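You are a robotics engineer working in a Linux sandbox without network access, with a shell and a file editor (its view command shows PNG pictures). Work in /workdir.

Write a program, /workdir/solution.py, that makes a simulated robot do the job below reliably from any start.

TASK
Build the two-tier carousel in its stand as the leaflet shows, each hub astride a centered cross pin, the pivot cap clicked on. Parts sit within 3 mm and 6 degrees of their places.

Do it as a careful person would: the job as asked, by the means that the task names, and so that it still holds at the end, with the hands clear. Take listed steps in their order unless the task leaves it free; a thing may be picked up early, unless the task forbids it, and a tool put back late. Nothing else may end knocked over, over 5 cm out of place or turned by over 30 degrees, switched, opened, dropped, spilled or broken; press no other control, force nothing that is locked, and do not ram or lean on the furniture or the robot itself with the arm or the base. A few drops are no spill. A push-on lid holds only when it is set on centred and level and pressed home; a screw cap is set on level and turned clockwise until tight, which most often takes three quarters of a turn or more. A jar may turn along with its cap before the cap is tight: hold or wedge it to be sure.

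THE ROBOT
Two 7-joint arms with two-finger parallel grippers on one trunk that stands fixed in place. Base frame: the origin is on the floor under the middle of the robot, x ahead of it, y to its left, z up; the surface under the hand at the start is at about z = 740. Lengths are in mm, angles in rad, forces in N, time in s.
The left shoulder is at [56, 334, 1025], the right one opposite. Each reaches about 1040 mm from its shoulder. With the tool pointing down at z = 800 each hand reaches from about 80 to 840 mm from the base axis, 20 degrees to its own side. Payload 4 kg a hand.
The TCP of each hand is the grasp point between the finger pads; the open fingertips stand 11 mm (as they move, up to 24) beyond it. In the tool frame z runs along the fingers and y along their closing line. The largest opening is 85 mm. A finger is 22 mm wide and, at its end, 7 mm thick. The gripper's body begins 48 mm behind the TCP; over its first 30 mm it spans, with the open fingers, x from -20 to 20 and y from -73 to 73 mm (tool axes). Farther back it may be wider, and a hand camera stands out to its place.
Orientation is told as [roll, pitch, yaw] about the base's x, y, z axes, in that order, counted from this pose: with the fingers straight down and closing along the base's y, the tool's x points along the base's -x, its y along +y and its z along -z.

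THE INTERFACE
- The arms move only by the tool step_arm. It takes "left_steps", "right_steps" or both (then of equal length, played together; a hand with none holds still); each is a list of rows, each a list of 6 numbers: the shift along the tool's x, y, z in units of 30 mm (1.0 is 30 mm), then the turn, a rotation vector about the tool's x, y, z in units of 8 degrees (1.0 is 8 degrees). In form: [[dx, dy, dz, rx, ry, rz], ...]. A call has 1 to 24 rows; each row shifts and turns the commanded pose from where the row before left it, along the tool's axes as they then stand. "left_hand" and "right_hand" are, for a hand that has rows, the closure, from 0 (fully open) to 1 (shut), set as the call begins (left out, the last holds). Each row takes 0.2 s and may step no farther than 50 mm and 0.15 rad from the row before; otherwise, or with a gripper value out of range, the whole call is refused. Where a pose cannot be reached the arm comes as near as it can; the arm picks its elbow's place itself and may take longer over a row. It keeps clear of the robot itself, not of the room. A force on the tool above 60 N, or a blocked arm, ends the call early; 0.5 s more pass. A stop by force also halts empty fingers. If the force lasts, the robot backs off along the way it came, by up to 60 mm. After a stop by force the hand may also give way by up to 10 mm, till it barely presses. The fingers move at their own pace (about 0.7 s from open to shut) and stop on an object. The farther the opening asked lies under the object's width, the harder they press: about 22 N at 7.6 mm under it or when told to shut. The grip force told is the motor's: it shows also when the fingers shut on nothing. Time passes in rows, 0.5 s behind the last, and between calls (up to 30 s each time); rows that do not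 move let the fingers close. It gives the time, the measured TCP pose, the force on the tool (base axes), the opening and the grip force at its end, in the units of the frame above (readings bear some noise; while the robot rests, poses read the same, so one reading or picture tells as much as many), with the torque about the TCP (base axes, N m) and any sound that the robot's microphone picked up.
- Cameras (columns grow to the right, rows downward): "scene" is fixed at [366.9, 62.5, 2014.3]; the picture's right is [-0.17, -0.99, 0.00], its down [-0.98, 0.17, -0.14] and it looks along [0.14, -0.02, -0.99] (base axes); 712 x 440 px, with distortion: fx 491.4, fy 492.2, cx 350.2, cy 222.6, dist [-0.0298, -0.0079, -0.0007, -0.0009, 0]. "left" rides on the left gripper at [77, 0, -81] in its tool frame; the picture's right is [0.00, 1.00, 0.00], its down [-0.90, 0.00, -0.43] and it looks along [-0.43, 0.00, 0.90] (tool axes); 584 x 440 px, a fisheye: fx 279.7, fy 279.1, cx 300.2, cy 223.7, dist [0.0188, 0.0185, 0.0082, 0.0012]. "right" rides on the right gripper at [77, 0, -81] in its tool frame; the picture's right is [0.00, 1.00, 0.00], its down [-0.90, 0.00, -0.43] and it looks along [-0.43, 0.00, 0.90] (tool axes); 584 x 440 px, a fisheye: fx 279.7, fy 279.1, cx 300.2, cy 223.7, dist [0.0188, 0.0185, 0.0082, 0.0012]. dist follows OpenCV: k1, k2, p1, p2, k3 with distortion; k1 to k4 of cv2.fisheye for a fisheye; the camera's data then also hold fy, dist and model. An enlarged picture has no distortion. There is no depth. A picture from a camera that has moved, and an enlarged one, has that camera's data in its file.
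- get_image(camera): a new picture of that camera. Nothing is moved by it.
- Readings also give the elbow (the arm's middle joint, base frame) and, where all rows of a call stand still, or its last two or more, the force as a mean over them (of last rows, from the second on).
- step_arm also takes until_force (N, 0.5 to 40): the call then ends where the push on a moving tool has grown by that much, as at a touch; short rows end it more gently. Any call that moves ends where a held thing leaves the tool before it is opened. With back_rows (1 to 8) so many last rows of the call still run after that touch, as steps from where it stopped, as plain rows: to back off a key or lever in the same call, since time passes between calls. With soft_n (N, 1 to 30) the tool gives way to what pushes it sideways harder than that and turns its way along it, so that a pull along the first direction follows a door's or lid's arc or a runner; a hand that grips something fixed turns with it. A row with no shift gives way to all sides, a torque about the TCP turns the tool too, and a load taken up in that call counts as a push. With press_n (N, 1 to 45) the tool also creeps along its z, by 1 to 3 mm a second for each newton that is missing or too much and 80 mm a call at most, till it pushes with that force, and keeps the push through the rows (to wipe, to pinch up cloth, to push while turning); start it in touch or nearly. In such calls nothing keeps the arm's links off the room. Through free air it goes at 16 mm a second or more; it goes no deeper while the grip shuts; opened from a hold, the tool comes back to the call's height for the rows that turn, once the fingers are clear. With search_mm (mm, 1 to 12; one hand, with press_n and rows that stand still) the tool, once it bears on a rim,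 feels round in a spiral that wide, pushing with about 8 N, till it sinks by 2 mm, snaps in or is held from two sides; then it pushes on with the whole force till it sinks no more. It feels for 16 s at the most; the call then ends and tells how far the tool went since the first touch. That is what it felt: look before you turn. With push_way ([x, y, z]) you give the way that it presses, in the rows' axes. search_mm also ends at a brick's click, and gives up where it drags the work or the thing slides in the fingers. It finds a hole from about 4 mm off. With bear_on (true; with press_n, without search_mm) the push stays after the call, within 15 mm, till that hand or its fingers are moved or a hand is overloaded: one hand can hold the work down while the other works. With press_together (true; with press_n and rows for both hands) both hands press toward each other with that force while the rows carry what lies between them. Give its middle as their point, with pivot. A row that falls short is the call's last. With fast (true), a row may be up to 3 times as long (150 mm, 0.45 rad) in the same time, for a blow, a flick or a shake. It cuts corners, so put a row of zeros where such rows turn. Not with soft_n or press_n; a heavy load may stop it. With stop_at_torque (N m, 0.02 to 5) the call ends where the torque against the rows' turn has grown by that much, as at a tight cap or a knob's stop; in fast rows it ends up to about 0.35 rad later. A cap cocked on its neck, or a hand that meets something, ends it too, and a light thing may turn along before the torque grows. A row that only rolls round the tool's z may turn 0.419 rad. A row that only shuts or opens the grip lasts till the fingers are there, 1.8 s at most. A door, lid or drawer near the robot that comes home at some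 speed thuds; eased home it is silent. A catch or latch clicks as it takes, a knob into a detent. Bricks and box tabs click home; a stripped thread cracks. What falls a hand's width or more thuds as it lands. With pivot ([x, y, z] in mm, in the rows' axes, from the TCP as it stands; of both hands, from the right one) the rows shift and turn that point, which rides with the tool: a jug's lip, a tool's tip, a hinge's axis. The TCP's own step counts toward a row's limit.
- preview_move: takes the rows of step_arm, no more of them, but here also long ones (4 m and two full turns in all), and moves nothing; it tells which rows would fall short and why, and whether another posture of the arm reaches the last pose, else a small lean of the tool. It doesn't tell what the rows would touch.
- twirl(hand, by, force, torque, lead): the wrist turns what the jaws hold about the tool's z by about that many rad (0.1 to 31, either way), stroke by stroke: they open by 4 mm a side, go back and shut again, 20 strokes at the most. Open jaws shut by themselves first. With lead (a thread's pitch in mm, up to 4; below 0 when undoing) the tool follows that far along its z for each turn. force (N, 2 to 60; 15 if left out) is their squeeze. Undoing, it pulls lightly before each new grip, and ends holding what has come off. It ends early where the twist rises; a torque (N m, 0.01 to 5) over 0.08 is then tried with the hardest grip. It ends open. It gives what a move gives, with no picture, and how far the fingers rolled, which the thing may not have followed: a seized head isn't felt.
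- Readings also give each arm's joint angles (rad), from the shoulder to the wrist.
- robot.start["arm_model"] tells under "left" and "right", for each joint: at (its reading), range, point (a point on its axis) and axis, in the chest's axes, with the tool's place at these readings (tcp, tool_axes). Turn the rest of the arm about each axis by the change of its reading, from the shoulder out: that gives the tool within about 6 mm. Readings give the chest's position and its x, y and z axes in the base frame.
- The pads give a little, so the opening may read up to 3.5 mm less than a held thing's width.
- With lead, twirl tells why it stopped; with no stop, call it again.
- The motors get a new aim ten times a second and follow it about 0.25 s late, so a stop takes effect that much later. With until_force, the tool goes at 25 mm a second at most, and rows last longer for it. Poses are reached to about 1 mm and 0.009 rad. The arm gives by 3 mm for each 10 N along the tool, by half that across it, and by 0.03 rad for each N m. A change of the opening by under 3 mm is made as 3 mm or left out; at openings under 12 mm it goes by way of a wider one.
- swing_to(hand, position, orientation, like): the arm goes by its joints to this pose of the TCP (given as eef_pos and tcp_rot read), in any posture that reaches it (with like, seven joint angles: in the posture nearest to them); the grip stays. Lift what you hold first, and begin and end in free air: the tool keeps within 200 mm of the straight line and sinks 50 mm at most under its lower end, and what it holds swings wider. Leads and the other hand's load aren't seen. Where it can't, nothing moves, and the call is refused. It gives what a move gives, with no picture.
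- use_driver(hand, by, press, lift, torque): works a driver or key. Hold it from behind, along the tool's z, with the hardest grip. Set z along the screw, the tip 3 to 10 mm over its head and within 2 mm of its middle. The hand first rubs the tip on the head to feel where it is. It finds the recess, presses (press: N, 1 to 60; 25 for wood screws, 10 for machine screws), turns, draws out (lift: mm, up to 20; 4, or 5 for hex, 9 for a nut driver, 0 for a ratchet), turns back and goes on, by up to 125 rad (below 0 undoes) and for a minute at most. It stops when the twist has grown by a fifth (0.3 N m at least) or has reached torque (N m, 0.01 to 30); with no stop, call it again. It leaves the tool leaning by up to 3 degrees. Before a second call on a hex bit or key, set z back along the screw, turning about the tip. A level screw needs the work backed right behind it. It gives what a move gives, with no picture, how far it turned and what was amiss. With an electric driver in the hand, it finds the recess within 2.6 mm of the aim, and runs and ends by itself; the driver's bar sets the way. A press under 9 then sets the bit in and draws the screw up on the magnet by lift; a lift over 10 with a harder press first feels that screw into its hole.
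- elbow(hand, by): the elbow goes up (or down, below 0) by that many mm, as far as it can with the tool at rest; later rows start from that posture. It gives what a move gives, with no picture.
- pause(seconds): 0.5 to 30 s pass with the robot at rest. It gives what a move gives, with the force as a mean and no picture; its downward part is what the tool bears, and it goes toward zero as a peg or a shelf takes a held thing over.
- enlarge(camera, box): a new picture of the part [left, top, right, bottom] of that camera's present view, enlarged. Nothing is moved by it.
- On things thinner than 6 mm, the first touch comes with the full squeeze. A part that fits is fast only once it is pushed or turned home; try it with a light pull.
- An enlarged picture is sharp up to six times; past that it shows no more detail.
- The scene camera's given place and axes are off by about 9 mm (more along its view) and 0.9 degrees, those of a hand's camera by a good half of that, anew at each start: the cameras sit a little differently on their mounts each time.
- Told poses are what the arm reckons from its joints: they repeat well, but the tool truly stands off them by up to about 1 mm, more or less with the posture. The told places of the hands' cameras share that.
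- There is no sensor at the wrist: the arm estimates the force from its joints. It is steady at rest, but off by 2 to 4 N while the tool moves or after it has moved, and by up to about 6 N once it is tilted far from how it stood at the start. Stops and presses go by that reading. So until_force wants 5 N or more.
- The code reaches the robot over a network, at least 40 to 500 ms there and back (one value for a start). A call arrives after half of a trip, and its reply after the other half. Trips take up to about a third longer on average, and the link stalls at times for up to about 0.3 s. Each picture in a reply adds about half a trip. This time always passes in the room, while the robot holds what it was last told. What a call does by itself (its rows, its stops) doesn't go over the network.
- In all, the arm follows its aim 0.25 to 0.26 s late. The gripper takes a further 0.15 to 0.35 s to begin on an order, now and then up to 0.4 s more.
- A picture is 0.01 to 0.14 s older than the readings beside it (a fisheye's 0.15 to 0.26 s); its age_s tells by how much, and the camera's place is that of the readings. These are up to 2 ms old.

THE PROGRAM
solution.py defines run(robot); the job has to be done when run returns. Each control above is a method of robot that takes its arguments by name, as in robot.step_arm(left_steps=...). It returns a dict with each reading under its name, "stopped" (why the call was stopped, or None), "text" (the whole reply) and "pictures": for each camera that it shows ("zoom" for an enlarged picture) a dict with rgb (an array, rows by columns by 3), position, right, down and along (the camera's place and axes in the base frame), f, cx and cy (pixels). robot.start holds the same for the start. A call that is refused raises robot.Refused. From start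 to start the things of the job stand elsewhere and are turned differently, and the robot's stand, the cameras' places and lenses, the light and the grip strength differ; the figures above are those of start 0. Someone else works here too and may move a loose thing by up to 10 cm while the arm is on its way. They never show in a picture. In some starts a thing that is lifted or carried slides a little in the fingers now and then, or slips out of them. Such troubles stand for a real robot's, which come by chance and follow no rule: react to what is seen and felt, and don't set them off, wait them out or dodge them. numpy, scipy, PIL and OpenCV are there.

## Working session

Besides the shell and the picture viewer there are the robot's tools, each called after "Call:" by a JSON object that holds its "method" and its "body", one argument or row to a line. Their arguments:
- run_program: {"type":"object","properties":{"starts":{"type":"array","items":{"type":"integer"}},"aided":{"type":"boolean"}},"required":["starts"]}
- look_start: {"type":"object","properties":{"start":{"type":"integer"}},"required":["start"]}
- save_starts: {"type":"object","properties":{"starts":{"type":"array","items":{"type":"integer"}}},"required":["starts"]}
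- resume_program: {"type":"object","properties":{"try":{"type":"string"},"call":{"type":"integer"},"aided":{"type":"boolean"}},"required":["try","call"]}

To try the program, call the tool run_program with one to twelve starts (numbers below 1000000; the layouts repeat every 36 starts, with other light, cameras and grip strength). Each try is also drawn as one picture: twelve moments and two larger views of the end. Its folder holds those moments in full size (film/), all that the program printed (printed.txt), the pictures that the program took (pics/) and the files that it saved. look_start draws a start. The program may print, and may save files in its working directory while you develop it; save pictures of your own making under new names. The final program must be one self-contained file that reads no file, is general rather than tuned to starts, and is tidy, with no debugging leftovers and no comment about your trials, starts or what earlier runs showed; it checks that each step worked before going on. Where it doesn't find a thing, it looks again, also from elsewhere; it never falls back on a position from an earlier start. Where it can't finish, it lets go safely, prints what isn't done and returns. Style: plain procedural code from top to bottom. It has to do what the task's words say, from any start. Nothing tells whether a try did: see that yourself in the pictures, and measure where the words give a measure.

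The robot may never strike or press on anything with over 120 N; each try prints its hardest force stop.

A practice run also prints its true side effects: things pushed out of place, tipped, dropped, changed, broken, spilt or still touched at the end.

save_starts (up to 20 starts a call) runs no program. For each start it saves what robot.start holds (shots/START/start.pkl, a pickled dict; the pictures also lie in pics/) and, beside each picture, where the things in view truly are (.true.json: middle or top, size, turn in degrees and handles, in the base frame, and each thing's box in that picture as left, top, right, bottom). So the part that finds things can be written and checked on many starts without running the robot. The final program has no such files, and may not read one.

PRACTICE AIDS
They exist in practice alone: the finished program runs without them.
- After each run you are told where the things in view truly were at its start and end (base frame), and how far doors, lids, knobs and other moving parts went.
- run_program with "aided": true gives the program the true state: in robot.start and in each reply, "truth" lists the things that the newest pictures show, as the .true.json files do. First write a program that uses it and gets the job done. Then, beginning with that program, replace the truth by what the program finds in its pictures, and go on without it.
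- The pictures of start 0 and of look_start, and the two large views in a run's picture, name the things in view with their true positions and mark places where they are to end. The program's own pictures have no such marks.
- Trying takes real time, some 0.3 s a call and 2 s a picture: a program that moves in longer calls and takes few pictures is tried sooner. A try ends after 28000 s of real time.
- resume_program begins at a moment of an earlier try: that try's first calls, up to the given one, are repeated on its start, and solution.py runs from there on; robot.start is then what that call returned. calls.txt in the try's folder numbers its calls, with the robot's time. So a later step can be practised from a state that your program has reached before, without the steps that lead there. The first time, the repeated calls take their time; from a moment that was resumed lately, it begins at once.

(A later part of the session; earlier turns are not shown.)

```bash
cd /workdir && cat src/d_find.py
```

```text
# ---------------------------------------------------------------- finding the parts

SEEN, CLEARLY = 0.3, 0.4


def overlook(hand, point, height=310.0):
    """A picture from above of what lies round a point; a slanted one where the arm or the carousel calls for that."""
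    tilts = (0.0, 0.2, -0.2, 0.4, -0.4, 0.6, -0.6, 0.85, -0.85)
    poses = [shift(*point) @ spin @ way @ lean(0) @ shift(z=-height)
             for spin in spins(2) for tilt in tilts for way in (turn(y=tilt), turn(x=tilt))]
    covers = [parts[name] for name in fitted if kind_of(name) == "tray"]
    covered = [any(hidden(solid(tubes=[(0, 141, 0, 54)]), cover, (pose @ MOUNT)[:3, 3], point, 12) for cover in covers) for pose in poses]
    begin(hand, [[pose] for pose in poses], np.exp([-2 * math.acos(-pose[2, 2]) - 3 * blind for pose, blind in zip(poses, covered)]))
    return look(hand, point, 300)


def level_grid(low, high, z, pitch):
    x, y = np.meshgrid(np.arange(low[0], high[0], pitch), np.arange(low[1], high[1], pitch))
    return np.dstack([x, y, np.full_like(x, z)])


def paleness(image):
    """0 on the wood, about 0.4 on the foam and about 1 on the parts, whatever the shadows."""
    blue = cv2.GaussianBlur(image[..., 2] - image[..., 0], (0, 0), 1.0)
    return np.clip((blue - np.percentile(blue, 10)) / 0.45, 0, 1.4)


def clutter(view, bare, scale):
    """About 1 where edges or another colour show something on the bare floor of a tray, and 0 elsewhere. scale is in pixels a mm."""
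    image = cv2.GaussianBlur(view["image"], (0, 0), max(0.9, 0.6 * scale))
    blue = image[..., 2] - image[..., 0]
    marked = (np.hypot(*np.gradient(image.mean(-1))) * scale > 0.025) | (blue > np.median(blue[bare]) + 0.12)
    disc = cv2.getStructuringElement(cv2.MORPH_ELLIPSE, (int(16 * scale) | 1,) * 2)
    return cv2.morphologyEx(np.float32(marked & bare), cv2.MORPH_CLOSE, disc)


def unexplained(view, name=None):
    """The paleness of a picture, with the known parts blotted out, except for the one named.

    After a mishap the partitions, which may have been nudged, are blotted more widely, and loose trays show their clutter.
    """
    pale, bare, scale = paleness(view["image"]), np.zeros(view["image"].shape[:2], np.uint8), 1.0
    for other, pose in sorted(parts.items(), key=lambda part: part[1][2, 3]):
        pixels, depth = project(view, carry(pose, MODELS[kind_of(other)]["runs"]))
        pixels, is_open = np.round(pixels[depth.min(1) > 30]).astype(np.int32), kind_of(other) == "tray" and other not in fitted
        if other != name and len(pixels):
            hull = cv2.convexHull(pixels.reshape(-1, 2))
            scale = view["f"] / np.median(depth) if is_open and np.median(depth) > 100 else scale
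            cv2.fillConvexPoly(pale, hull, 0.3)
            if kind_of(other) == "partition" and job.get("upset"):
                cv2.polylines(pale, [hull], True, 0.3, math.ceil(9 * view["f"] / max(100, np.median(depth))))
            cv2.fillConvexPoly(bare, hull, int(is_open))
            cv2.polylines(bare, pixels, False, 0, math.ceil(7 * scale))
    return np.where(bare, clutter(view, bare > 0, scale), pale) if job.get("upset") and bare.any() else pale


def speckle(view):
    grey = view["image"].mean(-1)
    grain = np.abs(grey - cv2.GaussianBlur(grey, (0, 0), 2.0))
    return cv2.medianBlur(np.clip(grain * 3000, 0, 255).astype(np.uint8), 9) * (paleness(view["image"]) < 0.75) / np.float32(255)


def mosaic(views, grid, layer):
    """A map of what a layer of the pictures shows at the grid's points, mostly as seen from straight above."""
    total, weights = np.zeros(grid.shape[:2], np.float32), np.full(grid.shape[:2], 1e-12, np.float32)
    for view in views:
        pixels = project(view, grid)[0]
        weight = unit(camera_pose(view)[:3, 3] - grid)[..., 2] ** 40 * past_fingers(view, grid)
        total += weight * sample(layer(view), pixels)
        weights += weight
    return total / weights


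def outlines(lying, views, low, high, count):
    """The poses, clearest first, at which the views show a pale patch as long and wide as these edge points, each with its contrast."""
    pitch = 1.5
    middle, half = (lying.min(0) + lying.max(0)) / 2, np.ptp(lying[:, :2], axis=0) / 2
    grid = level_grid(low, high, middle[2], pitch)
    pale = mosaic(views, grid, unexplained)
    size = pale.shape[::-1]
    side = int(math.hypot(*size))
    depth = np.clip(half, 3, 7)
    beyond = 4 + 0.12 * np.ptp(lying[:, 2])
    angles = np.arange(0, math.pi, np.clip(0.7 * (half.min() + 2) / half.max(), 0.05, 0.2))
    scores = []
    for angle in angles:
        onto = cv2.getRotationMatrix2D((size[0] / 2, size[1] / 2), math.degrees(angle), 1)
        onto[:, 2] += (side - np.array(size)) / 2
        turned, steps = cv2.warpAffine(pale, onto, (side, side), borderMode=cv2.BORDER_REPLICATE), []
        for axis in (0, 1):
            length = 2 * max(half[1 - axis] - 0.6 * half[axis], 0.4 * half[1 - axis], 1.5)
            strips = cv2.blur(turned, tuple(int(v / pitch) | 1 for v in np.roll([depth[axis], length], axis)))
            inner, outer = round((half[axis] - depth[axis] / 2 - 0.5) / pitch), round((half[axis] + beyond) / pitch)
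            steps += [np.roll(strips, way * inner, 1 - axis) - np.roll(strips, way * outer, 1 - axis) for way in (1, -1)]
        scores.append(cv2.warpAffine(reduce(np.minimum, steps) / 2 + sum(steps) / 8, onto, size, flags=cv2.WARP_INVERSE_MAP))
    best, found = np.max(scores, 0), []
    for _ in range(count):
        row, column = np.unravel_index(best.argmax(), best.shape)
        if best[row, column] < 0.18:
            break
        angle = angles[np.argmax([score[row, column] for score in scores])]
        found.append((shift(*grid[row, column, :2]) @ turn(z=angle) @ shift(*-middle[:2]), best[row, column]))
        best[np.all(np.abs(carry(inv(found[-1][0]), grid) - middle)[..., :2] < half + 12, -1)] = 0
    return found


def past_fingers(view, points):
    pixels = project(view, points)[0]
    return in_picture(view, pixels) & (pixels[..., 1] - view["centre"][1] < 0.17 * view["f"])


def yaws(kind, resting):
    """The turns by which a resting part may differ from the heading of its outline, and how closely one of them is right."""
    if kind == "pole":
        return (0, math.pi), 0.02
    if kind in ("pin", "partition") or (kind in ("collar", "cap") and abs(resting[2, 2]) > 0.99):
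        return (0,), 0.05
    return np.arange(0, QUARTER if abs(resting[2, 2]) > 0.99 else 2 * math.pi, 0.27), 0.15


def middle_of(kind, pose):
    return carry(pose, (MODELS[kind]["skin"].min(0) + MODELS[kind]["skin"].max(0)) / 2)


def stands_out(view, kind, pose):
    """Whether a part at this pose looks pale, with mostly wood and foam round it rather than the floor."""
    radius = 25 + np.ptp(MODELS[kind]["skin"], axis=0).max() / 2
    around = middle_of(kind, pose) + np.array([carry(spin, (radius, 0, 0)) for spin in spins(24)])
    pale = unexplained(view)
    inside, outside = (sample(pale, project(view, points[None])[0]) for points in (carry(pose, MODELS[kind]["skin"]), around))
    return inside.mean() > 0.36 and np.mean(outside < 0.7) > 0.4


def enlarged(view, point, radius):
    """An enlarged picture of a ball that the present view shows. One that was taken before is used again."""
    taken = view.setdefault(("enlarged", radius), [])
    for closer in taken:
        if norm(project(closer, point)[0] - closer["image"].shape[1] / 2) < 70:
            return closer
    taken.append(look(view["hand"], point, radius))
    return taken[-1]


def sightings(kinds, resting, views, low, high, count):
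    """Up to count parts, of these like-sized kinds, that rest so (a pose at x = y = 0) between low and high and are not yet known.

    Each is told as its pose and its support for each of the kinds. The last view is the present one: what it shows is enlarged.
    """
    floor = SOCKET_Z - 20 if kinds == ["socket"] else floor_under(kinds[0], resting)
    lying = carry(resting, MODELS[kinds[0]]["runs"].reshape(-1, 3))
    lying = lying[lying[:, 2] > floor - 1]
    found = []
    for place, contrast in outlines(lying, views, low, high, count + 12):
        middle = shift(*carry(place, (lying.min(0) + lying.max(0)) / 2))
        if len(found) == count or any(distance(shape, pose, middle[:3, 3]) < -25 for shape, pose in furniture[:2]):
            continue
        if len(views) == 1 and not stands_out(views[0], kinds[0], place @ resting):
            continue
        near = sorted(views, key=lambda view: norm(project(view, middle[:3, 3])[0] - 292))
        near = [dict(view, floor=floor) for view in near[:2]]
        spun, play = yaws(kinds[0], resting)
        guesses = [middle @ turn(z=spin) @ inv(middle) @ place @ resting for spin in spun]
        balls = [focus(kinds[0], guess) for guess in guesses[:dict(tray=0, pole=2).get(kinds[0], 1)]]
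        closer = [dict(enlarged(views[-1], point, radius + 10), floor=floor) for point, radius in balls if past_fingers(views[-1], point)]
        fits, spread = {}, [4, 4, 2, 0.06, 0.06, play] if 0.2 < abs(resting[2, 2]) < 0.98 else [4, 4, 0.7, 0.005, 0.005, play]
        for kind in kinds:
            pose = max((fit(kind, guess, closer or near[:1], spread, middle) for guess in guesses), key=lambda result: result[1])[0]
            pose, support = fit(kind, pose, closer or near, np.multiply(spread, 0.5), middle)
            fits[kind] = pose, support - max(0, 0.33 - contrast)
        if clearness(fits) > SEEN:
            found.append(fits)
    return found


def clearness(fits):
    return max(support for _, support in fits.values())


def calibrate(hand, spot):
    """Finds how a camera sits on its mount, from the speckles of the foam round a spot as several poses show them.

    Tells whether it saw enough of them.
    """
    stops = [(0, 0, -95, 0, 0, 0.9), (0, 0, -95, 0, 0, 0), (0, 0, -95, 0, 0, -0.9), (0, 0, -200, 0, 0, -0.9), (0, 0, -200, 0, 0, 0.9),
             (-30, 50, -135, 0, 0, 0), (30, -50, -135, 0, 0, 0), (0, 0, -120, 0, 0.4, 0), (0, 0, -120, 0, -0.3, 0)]
    outward = spot - arms[hand]["points"][1]
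    above = [shift(*spot) @ turn(z=math.atan2(outward[1], outward[0])) @ lean(tilt) @ turn(z=math.pi) for tilt in (0.1, 0.3, 0.5)]
    ways, views = [[pose @ nudge(stop) for stop in stops] for pose in above], []
    for pose in ways[begin(hand, ways, np.array([1, 0.8, 0.6]))]:
        move(hand, pose, 45)
        views.append(look(hand, spot, 0.5 * norm(pose[:3, 3] - spot) + 40))
    grid, sift, marks = level_grid(spot - 100, spot + 100, FOAM_Z, 0.4), cv2.SIFT_create(1500, contrastThreshold=0.02), []
    for view in views:
        grey = np.exp(sample(view["image"], project(view, grid)[0])).mean(-1)
        keys, codes = sift.detectAndCompute(np.clip(grey * 100 / np.median(grey), 0, 255).astype(np.uint8), None)
        points = grid[0, 0] + 0.4 * np.array([(*key.pt, 0) for key in keys])
        marks.append((points, project(view, points)[0], codes))
    pairs = []
    for i, j in combinations(range(len(views)), 2):
        found = cv2.BFMatcher().knnMatch(marks[i][2], marks[j][2], k=2)
        same = np.array([(a.queryIdx, a.trainIdx) for a, b in found if a.distance < 0.7 * b.distance], int).reshape(-1, 2)
        if len(same) >= 15:
            apart = marks[i][0][same[:, 0]] - marks[j][0][same[:, 1]]
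            same = same[norm(apart - np.median(apart, 0), axis=1) < 4]
        if len(same) >= 15:
            same = same[::max(1, len(same) // 80)]
            pairs.append((views[i], marks[i][1][same[:, 0]], views[j], marks[j][1][same[:, 1]]))
    if len(pairs) < 12:
        return False

    def on_foam(view, pixels, z):
        camera = camera_pose(view)
        rays = np.c_[(pixels - view["centre"]) / view["f"], np.ones(len(pixels))] @ camera[:3, :3].T
        return (camera[:2, 3] + rays[:, :2] * (z - camera[2, 3]) / rays[:, 2:]).ravel()

    def mismatch(x):
        mount_error[hand] = x[:6]
        z = FOAM_Z + x[6]
        return np.concatenate([on_foam(a, in_a, z) - on_foam(b, in_b, z) for a, in_a, b, in_b in pairs] + [np.full(50, 0.3 * x[6])])

    mount_error[hand] = least_squares(mismatch, np.zeros(7), loss="soft_l1", f_scale=0.3, x_scale=[1, 1, 1] + [0.005] * 3 + [1]).x[:6]
    return True


TABLE_LOW, TABLE_HIGH = (170, -760), (900, 660)
SURVEY = {"left": ((400, 330), (720, 140), (720, 400)), "right": ((400, -130), (400, -480), (720, -480), (720, -150))}
LYING = turn(x=QUARTER)
LAID_OUT = dict(tray=shift(z=TABLE_Z), socket=shift(z=SOCKET_Z), partition=shift(z=771), pole=shift(z=781.5) @ LYING,
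                pin=shift(z=775) @ LYING, hub=shift(z=FOAM_Z), collar=shift(z=FOAM_Z), cap=shift(z=FOAM_Z))
FALLEN = dict(tray=[turn()], partition=[LYING], pole=[LYING], pin=[LYING], cap=[turn(), LYING, turn(x=2.26)],
              collar=[turn(), turn(x=2.32), turn(x=math.pi)],
              hub=[turn(), turn(x=2.16), turn(x=math.pi)] + [LYING @ turn(z=roll) for roll in (0, 0.52, -0.52)])
PROPPED = dict(partition=[turn(x=1.15), turn(x=2.0)], collar=[turn(x=0.42), turn(x=2.72)],
               hub=[turn(x=0.55) @ turn(z=roll) for roll in (0, 0.52, -0.52)])
STOCK = [(["tray"], 2), (["socket"], 1), (["pole"], 1), (["partition"], 8), (["hub", "collar"], 2), (["pin"], 2), (["cap"], 1)]


def survey():
    """Looks the table over, calibrates both cameras on the foam mats and notes where the parts are."""
    views, mats = [], {}
    for hand, side in (("left", 1), ("right", -1)):
        park(other_hand(hand))
        own = [overlook(hand, np.array([x, y, FOAM_Z])) for x, y in SURVEY[hand]]
        grid = level_grid(TABLE_LOW, TABLE_HIGH, FOAM_Z, 3)
        foam = cv2.blur(mosaic(own, grid, speckle), (31, 61)) * (side * grid[..., 1] > 0)
        mats[hand] = grid[foam > 0.75 * foam.max()].mean(0)
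        between = np.mean([mats["left"], mats.get("right", mats["left"] - (0, 600, 0))], 0)
        furniture[1:] = [(LEAFLET, shift(mats[hand][0] + 85, between[1], TABLE_Z) @ turn(y=0.47))]
        if not any(calibrate(hand, mats[hand] + aside) for aside in ((0, 0, 0), (-25, 50, 0), (-25, -50, 0))):
            raise Trouble("the %s camera cannot be calibrated" % hand)
        views += own + [overlook(hand, mats[hand], 280)]
    seen = []
    for kinds, count in STOCK:
        seen.append(sightings(kinds, LAID_OUT[kinds[0]], views, TABLE_LOW, TABLE_HIGH, count * len(kinds)))
        enrol(kinds, count, seen[-1])
    for (kinds, count), found in zip(STOCK, seen):
        looks = search(kinds, [LAID_OUT[kinds[0]]], mats["left" if kinds == ["partition"] else "right"])
        while len(found) < count * len(kinds):
            found += [fits for fits in next(looks)[:1] if clearness(fits) > CLEARLY]
            enrol(kinds, count, found)
    furniture.extend((PIN_RESTS, parts[name]) for name in ("pin 1", "pin 2"))
    furniture.extend([mat_under(138, 298, "partition"), mat_under(156, 388, "pole", "pin", "hub", "cap")])


def mat_under(width, length, *kinds):
    """The shape and the pose of the foam mat on which parts of these kinds are laid out."""
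    points = np.vstack([carry(pose, MODELS[kind_of(name)]["skin"]) for name, pose in parts.items() if kind_of(name) in kinds])
    middle, size, angle = cv2.minAreaRect(np.float32(points[:, :2]))
    x, y = sorted((width / 2, length / 2), reverse=size[0] > size[1])
    return solid([((-x, -y, -60), (x, y, 0))]), shift(*middle, FOAM_Z) @ turn(z=math.radians(angle))


def enrol(kinds, count, found):
    """Gives the parts found their kinds, by their looks, and their numbers, by their places."""
    found = sorted(found, key=lambda fits: fits[kinds[-1]][1] - fits[kinds[0]][1])
    for kind, some in zip(kinds, (found[:count], found[count:])):
        poses = sorted((fits[kind][0] for fits in some), key=lambda pose: pose[0, 3] if kind == "pin" else -pose[1, 3])
        for number, pose in enumerate(poses, 1):
            parts[kind if count == 1 else "%s %d" % (kind, number)] = pose


def squared(pose, bearing):
    """The pose of a square part, turned by quarters so that it heads nearest to a bearing."""
    return pose @ turn(z=QUARTER * round((bearing - heading(pose)) / QUARTER))


def look_down(point, height=280.0):
    """A picture from above by a hand that is free."""
    hand = other_hand(*held) if held else "left" if point[1] > 0 else "right"
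    park(other_hand(hand))
    return overlook(hand, point, height)


def search(kinds, restings, spot):
    """Looks for parts that are not yet known: round a spot from three sides, and then all over the table.

    For each picture it yields the sightings, clearest first.
    """
    near = [np.r_[spot[:2] + aside, FOAM_Z] for aside in ((0, 0), (-40, -90), (-40, 90))]
    spots = [np.array([x, y, FOAM_Z]) for x in (380, 560, 760) for y in (-520, -260, 0, 260, 500)]
    for point in near + sorted(spots, key=lambda point: norm(point - spot)):
        try:
            views = [look_down(point)]
        except NoWay:
            continue
        seen = [fits for resting in restings for fits in sightings(kinds, resting, views, point - 260, point + 260, 2)]
        yield sorted(seen, key=clearness, reverse=True)
    raise Trouble("a %s is not to be found" % " or ".join(kinds))


def trace(name, views, level=False):
    """Moves a fallen pole or pin, level if so told, to where it best covers a pale streak in the views. Tells whether there is one."""
    sections, ends, swerve = dict(pin=([(-30, 31, 3)], [-PIN_HALF, PIN_HALF], 0.25),
                                  pole=([(-40, 0, 7.5), (5, 90, POLE_R)], [-FOOT], 0.1))[kind_of(name)]
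    probes = [(along, side * (radius + step), -np.sign(step)) for low, high, radius in sections for along in range(low, high, 6)
              for side in (1, -1) for step in (-2.5, -0.8, 0.8, 2.5)]
    probes += [(end + np.sign(end) * (2 + step), 0, -3 * np.sign(step)) for end in ends for step in (-6, -2, 2, 6)]
    along, across, weights = np.transpose(probes)
    pales = [np.minimum(unexplained(view, name), 0.9) for view in views]
    tries, spread = np.zeros((1, 6)), [6, 0, 6, 0, 0.1, 0] if level else [15, 15, 15, swerve, swerve, 0]
    for scale in np.geomspace(1, 0.02, 8):
        tries = np.resize(tries, (6000, 6)) + scale * session["random"].normal(0, spread, (6000, 6))
        origins = carry(parts[name], tries[:, None, :3])
        axes = Rotation.from_rotvec(tries[:, 3:]).apply([0, 0, 1])[:, None] @ parts[name][:3, :3].T
        shown = np.zeros((len(tries), len(probes)))
        for view, pale in zip(views, pales):
            points = origins + along[:, None] * axes + across[:, None] * unit(np.cross(axes, origins - camera_pose(view)[:3, 3]))
            shown += sample(pale, project(view, points)[0]) * weights / len(views)
        order = np.argsort(-shown.sum(1))
        tries = tries[order[:40]]
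    contrasts = [shown[order[0], side].sum() / weights[side].clip(0).sum() for side in (across > 0, across < 0)]
    if (min if level else np.mean)(contrasts) < 0.22:
        return False
    parts[name] = parts[name] @ nudge(tries[0])
    return True


def room_round(name, points):
    """How far these points are from the table, the mats and the parts other than the one named."""
    things = furniture[2:] + [(MODELS[kind_of(other)], pose) for other, pose in parts.items() if other != name]
    return np.min([points[..., 2] - TABLE_Z] + [distance(shape, pose, points) for shape, pose in things], 0)


def can_lie(name, pose):
    """Whether a small loose part can be at a pose: it rests on something, is not sunk into it, and is not where another part is."""
    kind = kind_of(name)
    if kind in ("pole", "tray"):
        return True
    room, above = room_round(name, carry(pose, MODELS[kind]["runs"])).min(), middle_of(kind, pose) + (0, 0, 7)
    in_slot = kind == "partition" and not toppled(kind, pose)
    return (-20 if in_slot else -10) < room < 6 and all(distance(MODELS[kind_of(other)], where, above) > 6
                                                        for other, where in parts.items() if other != name)


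def bare_pin(name):
    """The level pose of a part if it is a pin that lies on wood or in a tray. It mirrors those, so its edges hardly show."""
    pose = parts[name]
    plumb = pose[:3, 3] - np.outer(np.arange(-4, 8, 0.2), (0, 0, 1))
    ground = np.argmax(room_round(name, plumb) < 0)
    if kind_of(name) != "pin" or abs(pose[2, 2]) > 0.25 or not ground or abs(plumb[ground, 2] - FOAM_Z) < 1:
        return None
    return shift(*plumb[ground] + (0, 0, 3.1)) @ turn(z=math.atan2(pose[0, 2], -pose[1, 2])) @ LYING


def riders(name):
    return [rider for other, base in fitted.items() if base == name for rider in [other] + riders(other)]


def displace(name, change):
    """Notes that a part has moved, together with what sits on it."""
    for moved in [name] + riders(name):
        parts[moved] = change @ parts[moved]
```

```bash
cd /workdir && sed -n 1,380p src/e_handle.py
```

```text
# ---------------------------------------------------------------- handling the parts

LEAN = math.radians(42)
WIDTHS = dict(pole=19.0, pin=6.0, hub=30.0, tray=62.0, partition=5.0, collar=32.0, cap=27.0)
SPANS = dict(pin=[6.0], partition=[50.0], collar=[58.0], hub=[56.0, 36.0], cap=[27.0, 30.0])
ALONG_PIN = np.array([[0, 1, 0, 0], [0, 0, 1, 0], [1, 0, 0, 0], [0, 0, 0, 1.0]])
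HOVER = 55.0
LET_GO = dict(pole=0.0, pin=21.5, hub=0.0, tray=0.0, partition=1.0, collar=0.5, cap=0.5)


def width_of(kind):
    """How wide the part in work is where it is gripped."""
    return job["rough"] or WIDTHS[kind]


def jaw_room(kind, width=None):
    return (width or width_of(kind)) + (16 if kind in ("partition", "pin") else 20)


def pinch(kind, x, z, tilt=LEAN):
    """The tool's pose when the lowest corner of the fingers, shut on a part, is at x and z."""
    return shift(x, 0, z) @ lean(tilt) @ shift(-11 * np.sign(tilt), 0, -fingertip(WIDTHS[kind]))


def grasps(name):
    """The tool poses, in the part's frame, by which it can be held, each with a liking for it."""
    kind, pose = kind_of(name), parts.get(name, np.eye(4))

    def deepest(z):
        return max(1.4, carry(pose, (0, 0, z))[2] - floor_under(kind, pose) - 0.4)

    if kind == "pole":
        down, depth = math.atan2(-pose[2, 1], -pose[2, 0]), 8.0 if job["upset"] else 3.6
        return [(turn(z=down + roll) @ pinch(kind, -min(depth, deepest(z)), z, tilt), (1 - 2 * abs(abs(roll) - 0.4)) * (z / 95) ** 2)
                for roll in (0, 0.12, -0.12, 0.25, -0.25, 0.4, -0.4, 0.55, -0.55)
                for z, tilt in ((95, 0.785), (95, 0.68), (80, 0.9), (68, 1.0))]
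    if kind == "pin":
        return [(end @ turn(z=roll) @ ALONG_PIN @ pinch(kind, x, -share * min(8.5, deepest(x * end[2, 2]))),
                 (1 - abs(roll)) * share ** 2 / (1 + abs(x + 7) / 3))
                for end in (np.eye(4), turn(y=math.pi)) for roll in (0, 0.2, -0.2, 0.35, -0.35)
                for x in (-2, -7, -13, -19) for share in (1, 0.65)]
    if kind == "partition":
        return [(spin @ pinch(kind, x - 5 * np.sign(tilt), 5, tilt), (1 - (x / 48) ** 2) * (1 - 0.3 * abs(tilt)))
                for spin in spins(2) for x in (0, 25, -25, 38, -38) for tilt in (0, 0.12, -0.12, 0.25, -0.25, 0.5, -0.5, 0.72, -0.72)]
    count, x, z = dict(hub=(4, -0.2, 18.0), tray=(4, -1.3, 6.5), collar=(24, 0, 5.2), cap=(24, 0, 2.7))[kind]
    return [(spin @ pinch(kind, x - 4.5 * toppled(kind, pose), z), math.exp(-16 * (pose @ spin)[2, 1] ** 2)) for spin in spins(count)]


def rough_grasps(name, width):
    """The same for a part that has fallen awkwardly: any hold across or along it, by that width.

    Those from below or by one end are liked best, since they leave the other hand room for the proper grasp.
    """
    kind, pose, options = kind_of(name), parts[name], []
    if kind == "partition":
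        lines = [shift(x=end) @ turn(x=side) for end in (36, -36, 20, -20) for side in (QUARTER, -QUARTER)]
    elif width == SPANS[kind][0]:
        levels = dict(pin=(0, 20, -20), hub=(11.5,), collar=(2,), cap=(7, 12))[kind]
        lines = [turn(z=math.atan2(pose[2, 1], pose[2, 0])) @ spin @ shift(z=level) for spin in spins(16) for level in levels]
    else:
        lines = [shift(z=width / 2) @ turn(x=side) for side in (QUARTER, -QUARTER)]
    floor = max(lowest(kind, pose), floor_under(kind, pose)) + (0.4 if kind == "pin" else -0.6)
    for jaws, tilt in product(pose @ np.array(lines), np.linspace(-1.16, 1.16, 9)):
        jaws = jaws @ turn(y=math.atan2(-jaws[2, 0], -jaws[2, 2]) + tilt)
        ahead, slope, down = np.abs(jaws[2, :3])
        depth = min(6, (jaws[2, 3] - floor - 11 * ahead - (width / 2 + 7) * slope) / max(down, 0.1))
        if slope < 0.4 and (depth > 1 or (kind in ("pin", "partition") and slope < 0.1)):
            grasp = inv(pose) @ jaws @ shift(z=depth - fingertip(width))
            liking = abs(grasp[0, 3]) / 72 if kind == "partition" else 0.5 if toppled(kind, pose) and grasp[2, 2] > 0.45 else 0.01
            options.append((grasp, liking * (1 - 0.8 * abs(tilt)) * (1 - 2 * slope)))
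    return options


def last_grasp(kind, grasp):
    """Where the tool is, in a part's frame, when that has gone all the way in. A pin is then held by its end."""
    if kind == "pin":
        return shift(*-grasp[:3, 3]) @ grasp @ inv(lean(LEAN)) @ pinch(kind, -7 - LET_GO[kind], -8.5)
    return shift(z=LET_GO[kind]) @ grasp


def site(name):
    """Where a part belongs: the part that takes it, its possible poses on that, and its gates, which are the distances from
    there at which it has to enter something."""
    kind, number = kind_of(name), int((name.split() + [1])[1]) - 1
    hole = HOLES[number // 4 if kind == "partition" else number]
    if kind == "pole":
        return "socket", spins(2), [FOOT]
    if kind == "pin":
        rolls = (0, 0.35, -0.35, 0.7, -0.7)
        return "pole", [shift(z=hole) @ spin @ turn(x=roll) @ inv(ALONG_PIN) @ end for spin in spins(2) for roll in rolls
                        for end in (np.eye(4), turn(y=math.pi))], [PIN_HALF + POLE_R]
    if kind == "partition":
        slot = turn(z=(0, 2, 1, 3)[number % 4] * QUARTER) @ shift(SLOT_R, 0, TRAY_FLOOR + 25)
        return "tray %d" % (number // 4 + 1), [slot @ spin for spin in spins(2)], [TRAY_TOP - TRAY_FLOOR]
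    if kind == "tray":
        hub = inv(parts["pole"]) @ parts["hub %d" % (number + 1)]
        seat = shift(*carry(hub, (0, 0, HUB_FLANGE))) @ turn(z=heading(hub))
        return "pole", [seat @ spin for spin in spins(4)], [POLE_TOP - seat[2, 3], HUB_TOP - HUB_FLANGE]
    hub = hole + 3 - HUB_SLOT
    height, count = dict(hub=(hub, 4), collar=(hub + HUB_FLANGE + TRAY_FLOOR + 50, 24), cap=(POLE_TOP - CAP_BORE, 24))[kind]
    return "pole", [shift(z=height) @ spin for spin in spins(count)], [POLE_TOP - height] + [HUB_SLOT] * (kind == "hub")


def outward(kind, seat, in_hand):
    """The direction in which a held part comes away from its seat."""
    return seat[:3, 2] * (np.sign(inv(in_hand)[2, 3]) if kind == "pin" else 1)


def withdrawn(kind, seat, in_hand, back):
    """The tool's pose while the part that it holds is still that far from its seat."""
    return shift(*back * outward(kind, seat, in_hand)) @ seat @ inv(in_hand)


def backed_off(kind, pose, back):
    """The tool's pose when it has left a fitted part: straight up from a partition, otherwise along the fingers."""
    return shift(z=back) @ pose if kind == "partition" else pose @ shift(z=-back)


def placing_way(kind, seat, in_hand, gates):
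    way = [withdrawn(kind, seat, in_hand, back) for back in np.linspace(gates[0] + 22, LET_GO[kind], 2 + int(gates[0] / 70))]
    return way + [backed_off(kind, way[-1], 50)]


def way_up(name, grasp):
    """The direction in which the tool leaves a loose part's place: upward or, from under the carousel, back along the fingers."""
    sheltered = "tray 1" in fitted and norm(parts[name][:2, 3] - parts["pole"][:2, 3]) < 170
    return -(parts[name] @ grasp)[:3, 2] if sheltered else np.array([0, 0, 1])


def taking_way(name, grasp):
    return [shift(*HOVER * way_up(name, grasp)) @ parts[name] @ grasp, parts[name] @ grasp]


def placing_ease(hand, name, options):
    """How easily the hand fits a part that it holds by each of these grasps."""
    kind, (base, seats, gates) = kind_of(name), site(name)
    ways = [placing_way(kind, parts[base] @ seat, inv(grasp), gates) for grasp in options for seat in seats]
    return postures(hand, ways, jaw_room(kind, WIDTHS[kind]), (name, *HANDS))[1].reshape(len(options), -1).max(1)


def choose(name):
    """How well the better hand serves both for taking a part and for fitting it.

    Also tells that hand, its grasps, a liking for each, and their width if they are rough ones.
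    """
    kind, best = kind_of(name), (0, None, None, None, 0)
    floor = floor_under(kind, parts[name])
    offers = {0: grasps(name), **{width: rough_grasps(name, width) for width in SPANS.get(kind, []) if job["upset"]}}
    for hand, rough in product(HANDS, filter(offers.get, offers)):
        options, liking = map(np.array, zip(*offers[rough]))
        for failed in job["shunned"]:
            liking *= [0.2 if norm(gap(failed, parts[name] @ grasp)[3:]) < 0.5 else 1 for grasp in options]
        ways = [taking_way(name, grasp) for grasp in options]
        taking = postures(hand, ways, jaw_room(kind, rough or WIDTHS[kind]), (name, *HANDS), floor)[1]
        able = [k for k in np.argsort(-taking * liking)[:max(3, 170 // len(site(name)[1]))] if taking[k] > 0]
        if able:
            placing = liking[able] * (1 if rough else placing_ease(hand, name, options[able]))
            merit = np.max(taking[able] * placing) * (1.0 if (hand == "left") == (parts[name][1, 3] > 0) else 0.6)
            best = max(best, (merit, hand, options[able], placing, rough), key=lambda choice: choice[0])
    return best


def plan_holes():
    """The socket takes the pole either way round; its frame is turned to the way that suits both the pole and the pins."""
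    lying, merits = parts["pole"], []
    sockets = [parts["socket"], parts["socket"] @ turn(z=QUARTER)]
    for socket in sockets:
        parts.update(socket=socket, pole=socket)
        pins = min(choose("pin 1")[0], choose("pin 2")[0])
        parts["pole"] = lying
        merits.append(pins * choose("pole")[0] ** 0.5)
    parts["socket"] = sockets[np.argmax(merits)]


# ---------------------------------------------------------------- measuring at close range

PLAY = dict(socket=[2, 2, 0.7, 0.001, 0.001, 0.02], pole=[1.2, 1.2, 0.4, 0.003, 0.003, 0.01], tray=[1.5, 1.5, 1, 0.012, 0.012, 0.02])


def refit(kind, guess, views, spread, basis, others):
    """A fit near the guess, or one farther off where that is clearly better."""
    near = fit(kind, guess, views, spread, basis, others)
    far = fit(kind, guess, views, np.multiply(spread, 4), basis, others)
    if far[1] > near[1] + 0.03:
        far = fit(kind, far[0], views, spread, basis, others)
    return far if far[1] > near[1] + 0.07 else near


def upsets(kind, pose):
    """Other poses in which a part that has fallen may lie and look much the same."""
    if kind == "partition":
        return [pose @ shift(-5 * end, 0, 7 * abs(end)) @ turn(y=0.125 * end) @ turn(x=side)
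                for end in (0, 1, -1) for side in (0, 0.1, -0.1)]
    if kind in ("pole", "pin"):
        return [pose @ turn(z=roll) for roll in np.arange(-1.5, 1.6, 0.25) if kind == "pole"]
    middle, flipped = shift(*middle_of(kind, pose)), [pose @ shift(z=4) @ turn(x=math.pi)] * (kind == "collar")
    return flipped + [shift(z=8) @ middle @ spin @ turn(x=0.35) @ inv(middle @ spin) @ pose for spin in spins(6)]


def levelled(name):
    """The base's axes at a part's telling features."""
    return shift(*focus(kind_of(name), parts[name])[0])


def neighbours(name, point):
    """The things that may hide some of a part from a camera that looks at this point."""
    return [(kind_of(other), pose) for other, pose in parts.items()
            if other != name and distance(MODELS[kind_of(other)], pose, point) < 150]


def measure(name, views, spread, basis=None, needed=SEEN, elsewhere=(), fallen=False):
    """Refits a part to the views, and tells whether it was seen there. It may also be at one of the poses listed elsewhere."""
    others = neighbours(name, carry(views[0]["tool"], (40, 0, -20)))
    results = [refit(kind_of(name), guess, views, spread, basis, others) for guess in [parts[name], *elsewhere]]
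    results = [(pose, support * (not fallen or can_lie(name, pose))) for pose, support in results]
    pose, support = max(results, key=lambda result: result[1] + 0.05 * (result is results[0]))
    if support > needed:
        displace(name, pose @ inv(parts[name]))
    return support > needed


def pads(hand):
    """A frame, in the tool's, between the finger pads and level with the held part."""
    name, in_hand = held[hand]
    return shift(z=fingertip(width_of(kind_of(name))) - 10) @ turn(y=math.atan2(in_hand[0, 2], in_hand[2, 2]))


def measure_load(hand, view):
    """Refits the held part in the hand, and tells whether it was seen there. A partition shows only its edge."""
    name, in_hand = held[hand]
    kind = kind_of(name)
    others = [(kind_of(other), inv(view["tool"]) @ parts[other]) for other in ("pole", "socket") if other in parts]
    spread = [0.6, 0.3, 1.5, 0.004, 0.015, 0.03 if kind == "pole" else 0.004]
    if kind == "partition" and not job["rough"]:
        spread = [0.01, 0.3, 0.01, 0.004, 0.0001, 0.004]
    pose, support = refit(kind, in_hand, [dict(view, tool=np.eye(4), floor=-1000, load=[])], spread, pads(hand), others)
    if support > SEEN:
        held[hand] = (name, pose)
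    return support > SEEN


def witness(hand):
    """The other hand looks from the side how a pin or a partition lies in the fingers, which their own camera sees end on."""
    (name, in_hand), other = held[hand], other_hand(hand)
    kind, base, where = kind_of(name), site(name)[0], tool(hand)
    point = carry(where @ in_hand, (0, 0, -15 * (kind == "partition")))
    choices = list(product((0, math.pi), (0, 0.35, -0.35, 0.7, -0.7), (1.0, 1.2), (170, 280, 420)))
    bearing = math.atan2(where[1, 1], where[0, 1])
    ways = [[shift(*point) @ turn(z=bearing + side + aslant) @ lean(tilt) @ shift(z=-far)] for side, aslant, tilt, far in choices]
    try:
        begin(other, ways, np.array([math.exp(-abs(aslant) - far / 500) for _, aslant, _, far in choices]))
    except NoWay:
        return
    view = look(other, point, 90)
    seen, support = fit(kind_of(base), parts[base], [view], [1.5, 1.5, 1.5, 0.001, 0.001, 0.001], None, neighbours(base, point))
    if support > SEEN:
        view["tool"] = parts[base] @ inv(seen) @ view["tool"]
    pose, support = refit(kind, where @ in_hand, [view], [1.5, 0.05, 2.5, 0.001, 0.03, 0.001], where @ pads(hand), neighbours(name, point))
    if support > SEEN:
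        held[hand] = (name, inv(where) @ pose)
    for posture in session["path"][-2::-1]:
        swing(other, posture)


def stereo(hand, point, radius, floor=0.0, reach=30, orbit=False):
    """Two pictures of a point, from left and right of where the tool is; in an orbit the tool turns round the point."""
    def aside(share):
        return shift(*point) @ turn(z=0.17 * share) @ shift(*-point) @ aim[hand] if orbit else aim[hand] @ shift(y=reach * share)

    views = []
    for pose in [farthest(hand, [aside(side * k / 3) for k in (1, 2, 3)]) for side in (1, -1)]:
        move(hand, pose)
        views.append(look(hand, point, radius, floor))
    return views


def close_up(hand, name):
    """Two pictures of a part that lies under the fingers. They open wide for a partition, so that both its ends show."""
    kind, middle = kind_of(name), aim[hand]
    grip(hand, 85 if kind == "partition" else jaw_room(kind))
    views = stereo(hand, *focus(kind, parts[name]), floor_under(kind, parts[name]), 60 if kind == "pole" and job["upset"] else 30)
    move(hand, middle)
    grip(hand, jaw_room(kind))
    return views


def examine(name, views, elsewhere=()):
    """Refits a loose part to views from close by, and tells whether it is there. After a mishap it may lie askew."""
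    kind = kind_of(name)
    if not job["upset"]:
        tilt = 0.02 if kind in ("partition", "pole") else 0.003
        return measure(name, views, [2, 2, 0.7, tilt, tilt, 0.025], levelled(name), CLEARLY)
    if kind in ("pole", "pin") and not trace(name, views):
        return False
    if bare_pin(name) is not None:
        parts[name] = bare_pin(name)
        return trace(name, views, level=True) and can_lie(name, parts[name])
    return measure(name, views, [2, 2, 1.5, 0.03, 0.03, 0.025], levelled(name), CLEARLY, [*elsewhere, *upsets(kind, parts[name])], True)


def confirm(name, poses):
    """Looks from close by whether a part lies in one of these poses, which are all at one place."""
    kind = kind_of(name)
    point, radius = focus(kind, poses[0])
    for height in (130, 250):
        with suppress(NoWay):
            parts[name] = poses[0]
            views = stereo(look_down(point, height)["hand"], point, radius + 15, min(floor_under(kind, pose) for pose in poses), 50)
            return examine(name, views, poses[1:])
    return False


def refind(name):
    """Finds a loose part that is not where it was. The pole is taken to point much the same way as before."""
    kind, last, checked = kind_of(name), parts.pop(name), []
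    fallen = [shift(z=z - lowest(kind, pose)) @ pose for pose in FALLEN[kind] for z in (FOAM_Z, TABLE_Z, SOCKET_Z - 20, SOCKET_Z)]
    fallen += [shift(z=TABLE_Z - lowest(kind, pose)) @ pose for pose in PROPPED.get(kind, [])]
    for seen in search([kind], [LAID_OUT[kind]] + fallen, middle_of(kind, last)):
        poses = [fits[kind][0] for fits in seen]
        if kind == "pole":
            poses = [pose if pose[:3, 2] @ last[:3, 2] > 0 else pose @ shift(z=POLE_TOP - FOOT) @ turn(y=math.pi) for pose in poses]
        places = np.array([middle_of(kind, pose) for pose in poses])
        for number, place in enumerate(places):
            alike = np.flatnonzero(norm(places - place, axis=1) < 45)
            if alike[0] == number and sum(norm(place - other) < 45 for other in checked) < 3:
                if confirm(name, [poses[k] for k in alike]):
                    return
                del parts[name]
                checked.append(place)


def refind_stand():
    """Looks from above whether the stand has moved."""
    if not fitted:
        last = parts.pop("socket")
        try:
            seen = next(filter(None, search(["socket"], [LAID_OUT["socket"]], last[:3, 3])))
            last = squared(seen[0]["socket"][0], heading(last))
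        finally:
            parts["socket"] = last
        return
    top = ["socket", *[name for name in fitted if kind_of(name) == "tray"]][-1]
    view, spread = dict(look_down(parts[top][:3, 3]), floor=parts[top][2, 3] - 20), [4, 4, 0.3, 0.001, 0.001, 0.04]
    pose, support = max((fit(kind_of(top), shift(x, y) @ parts[top], [view], spread, None, [("pole", parts["pole"])])
                         for x, y in product((0, -15, 15), repeat=2)), key=lambda result: result[1])
    if support > SEEN:
        displace("socket", pose @ inv(parts[top]))


# ---------------------------------------------------------------- taking and fitting a part

TRIES = [(0, 0, 0), (0, 0, 0), (1, 0, 0), (-1, 0, 0), (0, 0, 1), (0, 0, -1), (0, 0.8, 0), (0, -0.8, 0),
         (2, 0, 0), (-2, 0, 0), (0, 0, 2), (0, 0, -2)]


def take(hand, name, pose, grasp, width):
    """Shuts the fingers, which are round the part."""
    offset = gap(tool(hand), pose @ grasp)
    grip(hand, max(0.0, width - 10))
    if not -3.5 < now[hand + "_width"] - width < 1.5:
        raise Trouble("the fingers missed the %s" % name)
    opening[hand] = round(now[hand + "_width"])
    held[hand] = (name, shift(offset[0], 0, offset[2]) @ inv(grasp))
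    parts.pop(name, None)
    fitted.pop(name, None)


def release(hand):
    name, in_hand = held.pop(hand)
    parts[name] = tool(hand) @ in_hand
    grip(hand, jaw_room(kind_of(name)))


def hover(name):
    """Brings open fingers over a loose part and measures it there. Returns the hand and its grasp."""
    kind = kind_of(name)
    if kind == "pole":
        plan_holes()
    best = choose(name)
    twin = max(other for other in parts if kind_of(other) == kind and other not in fitted)
```

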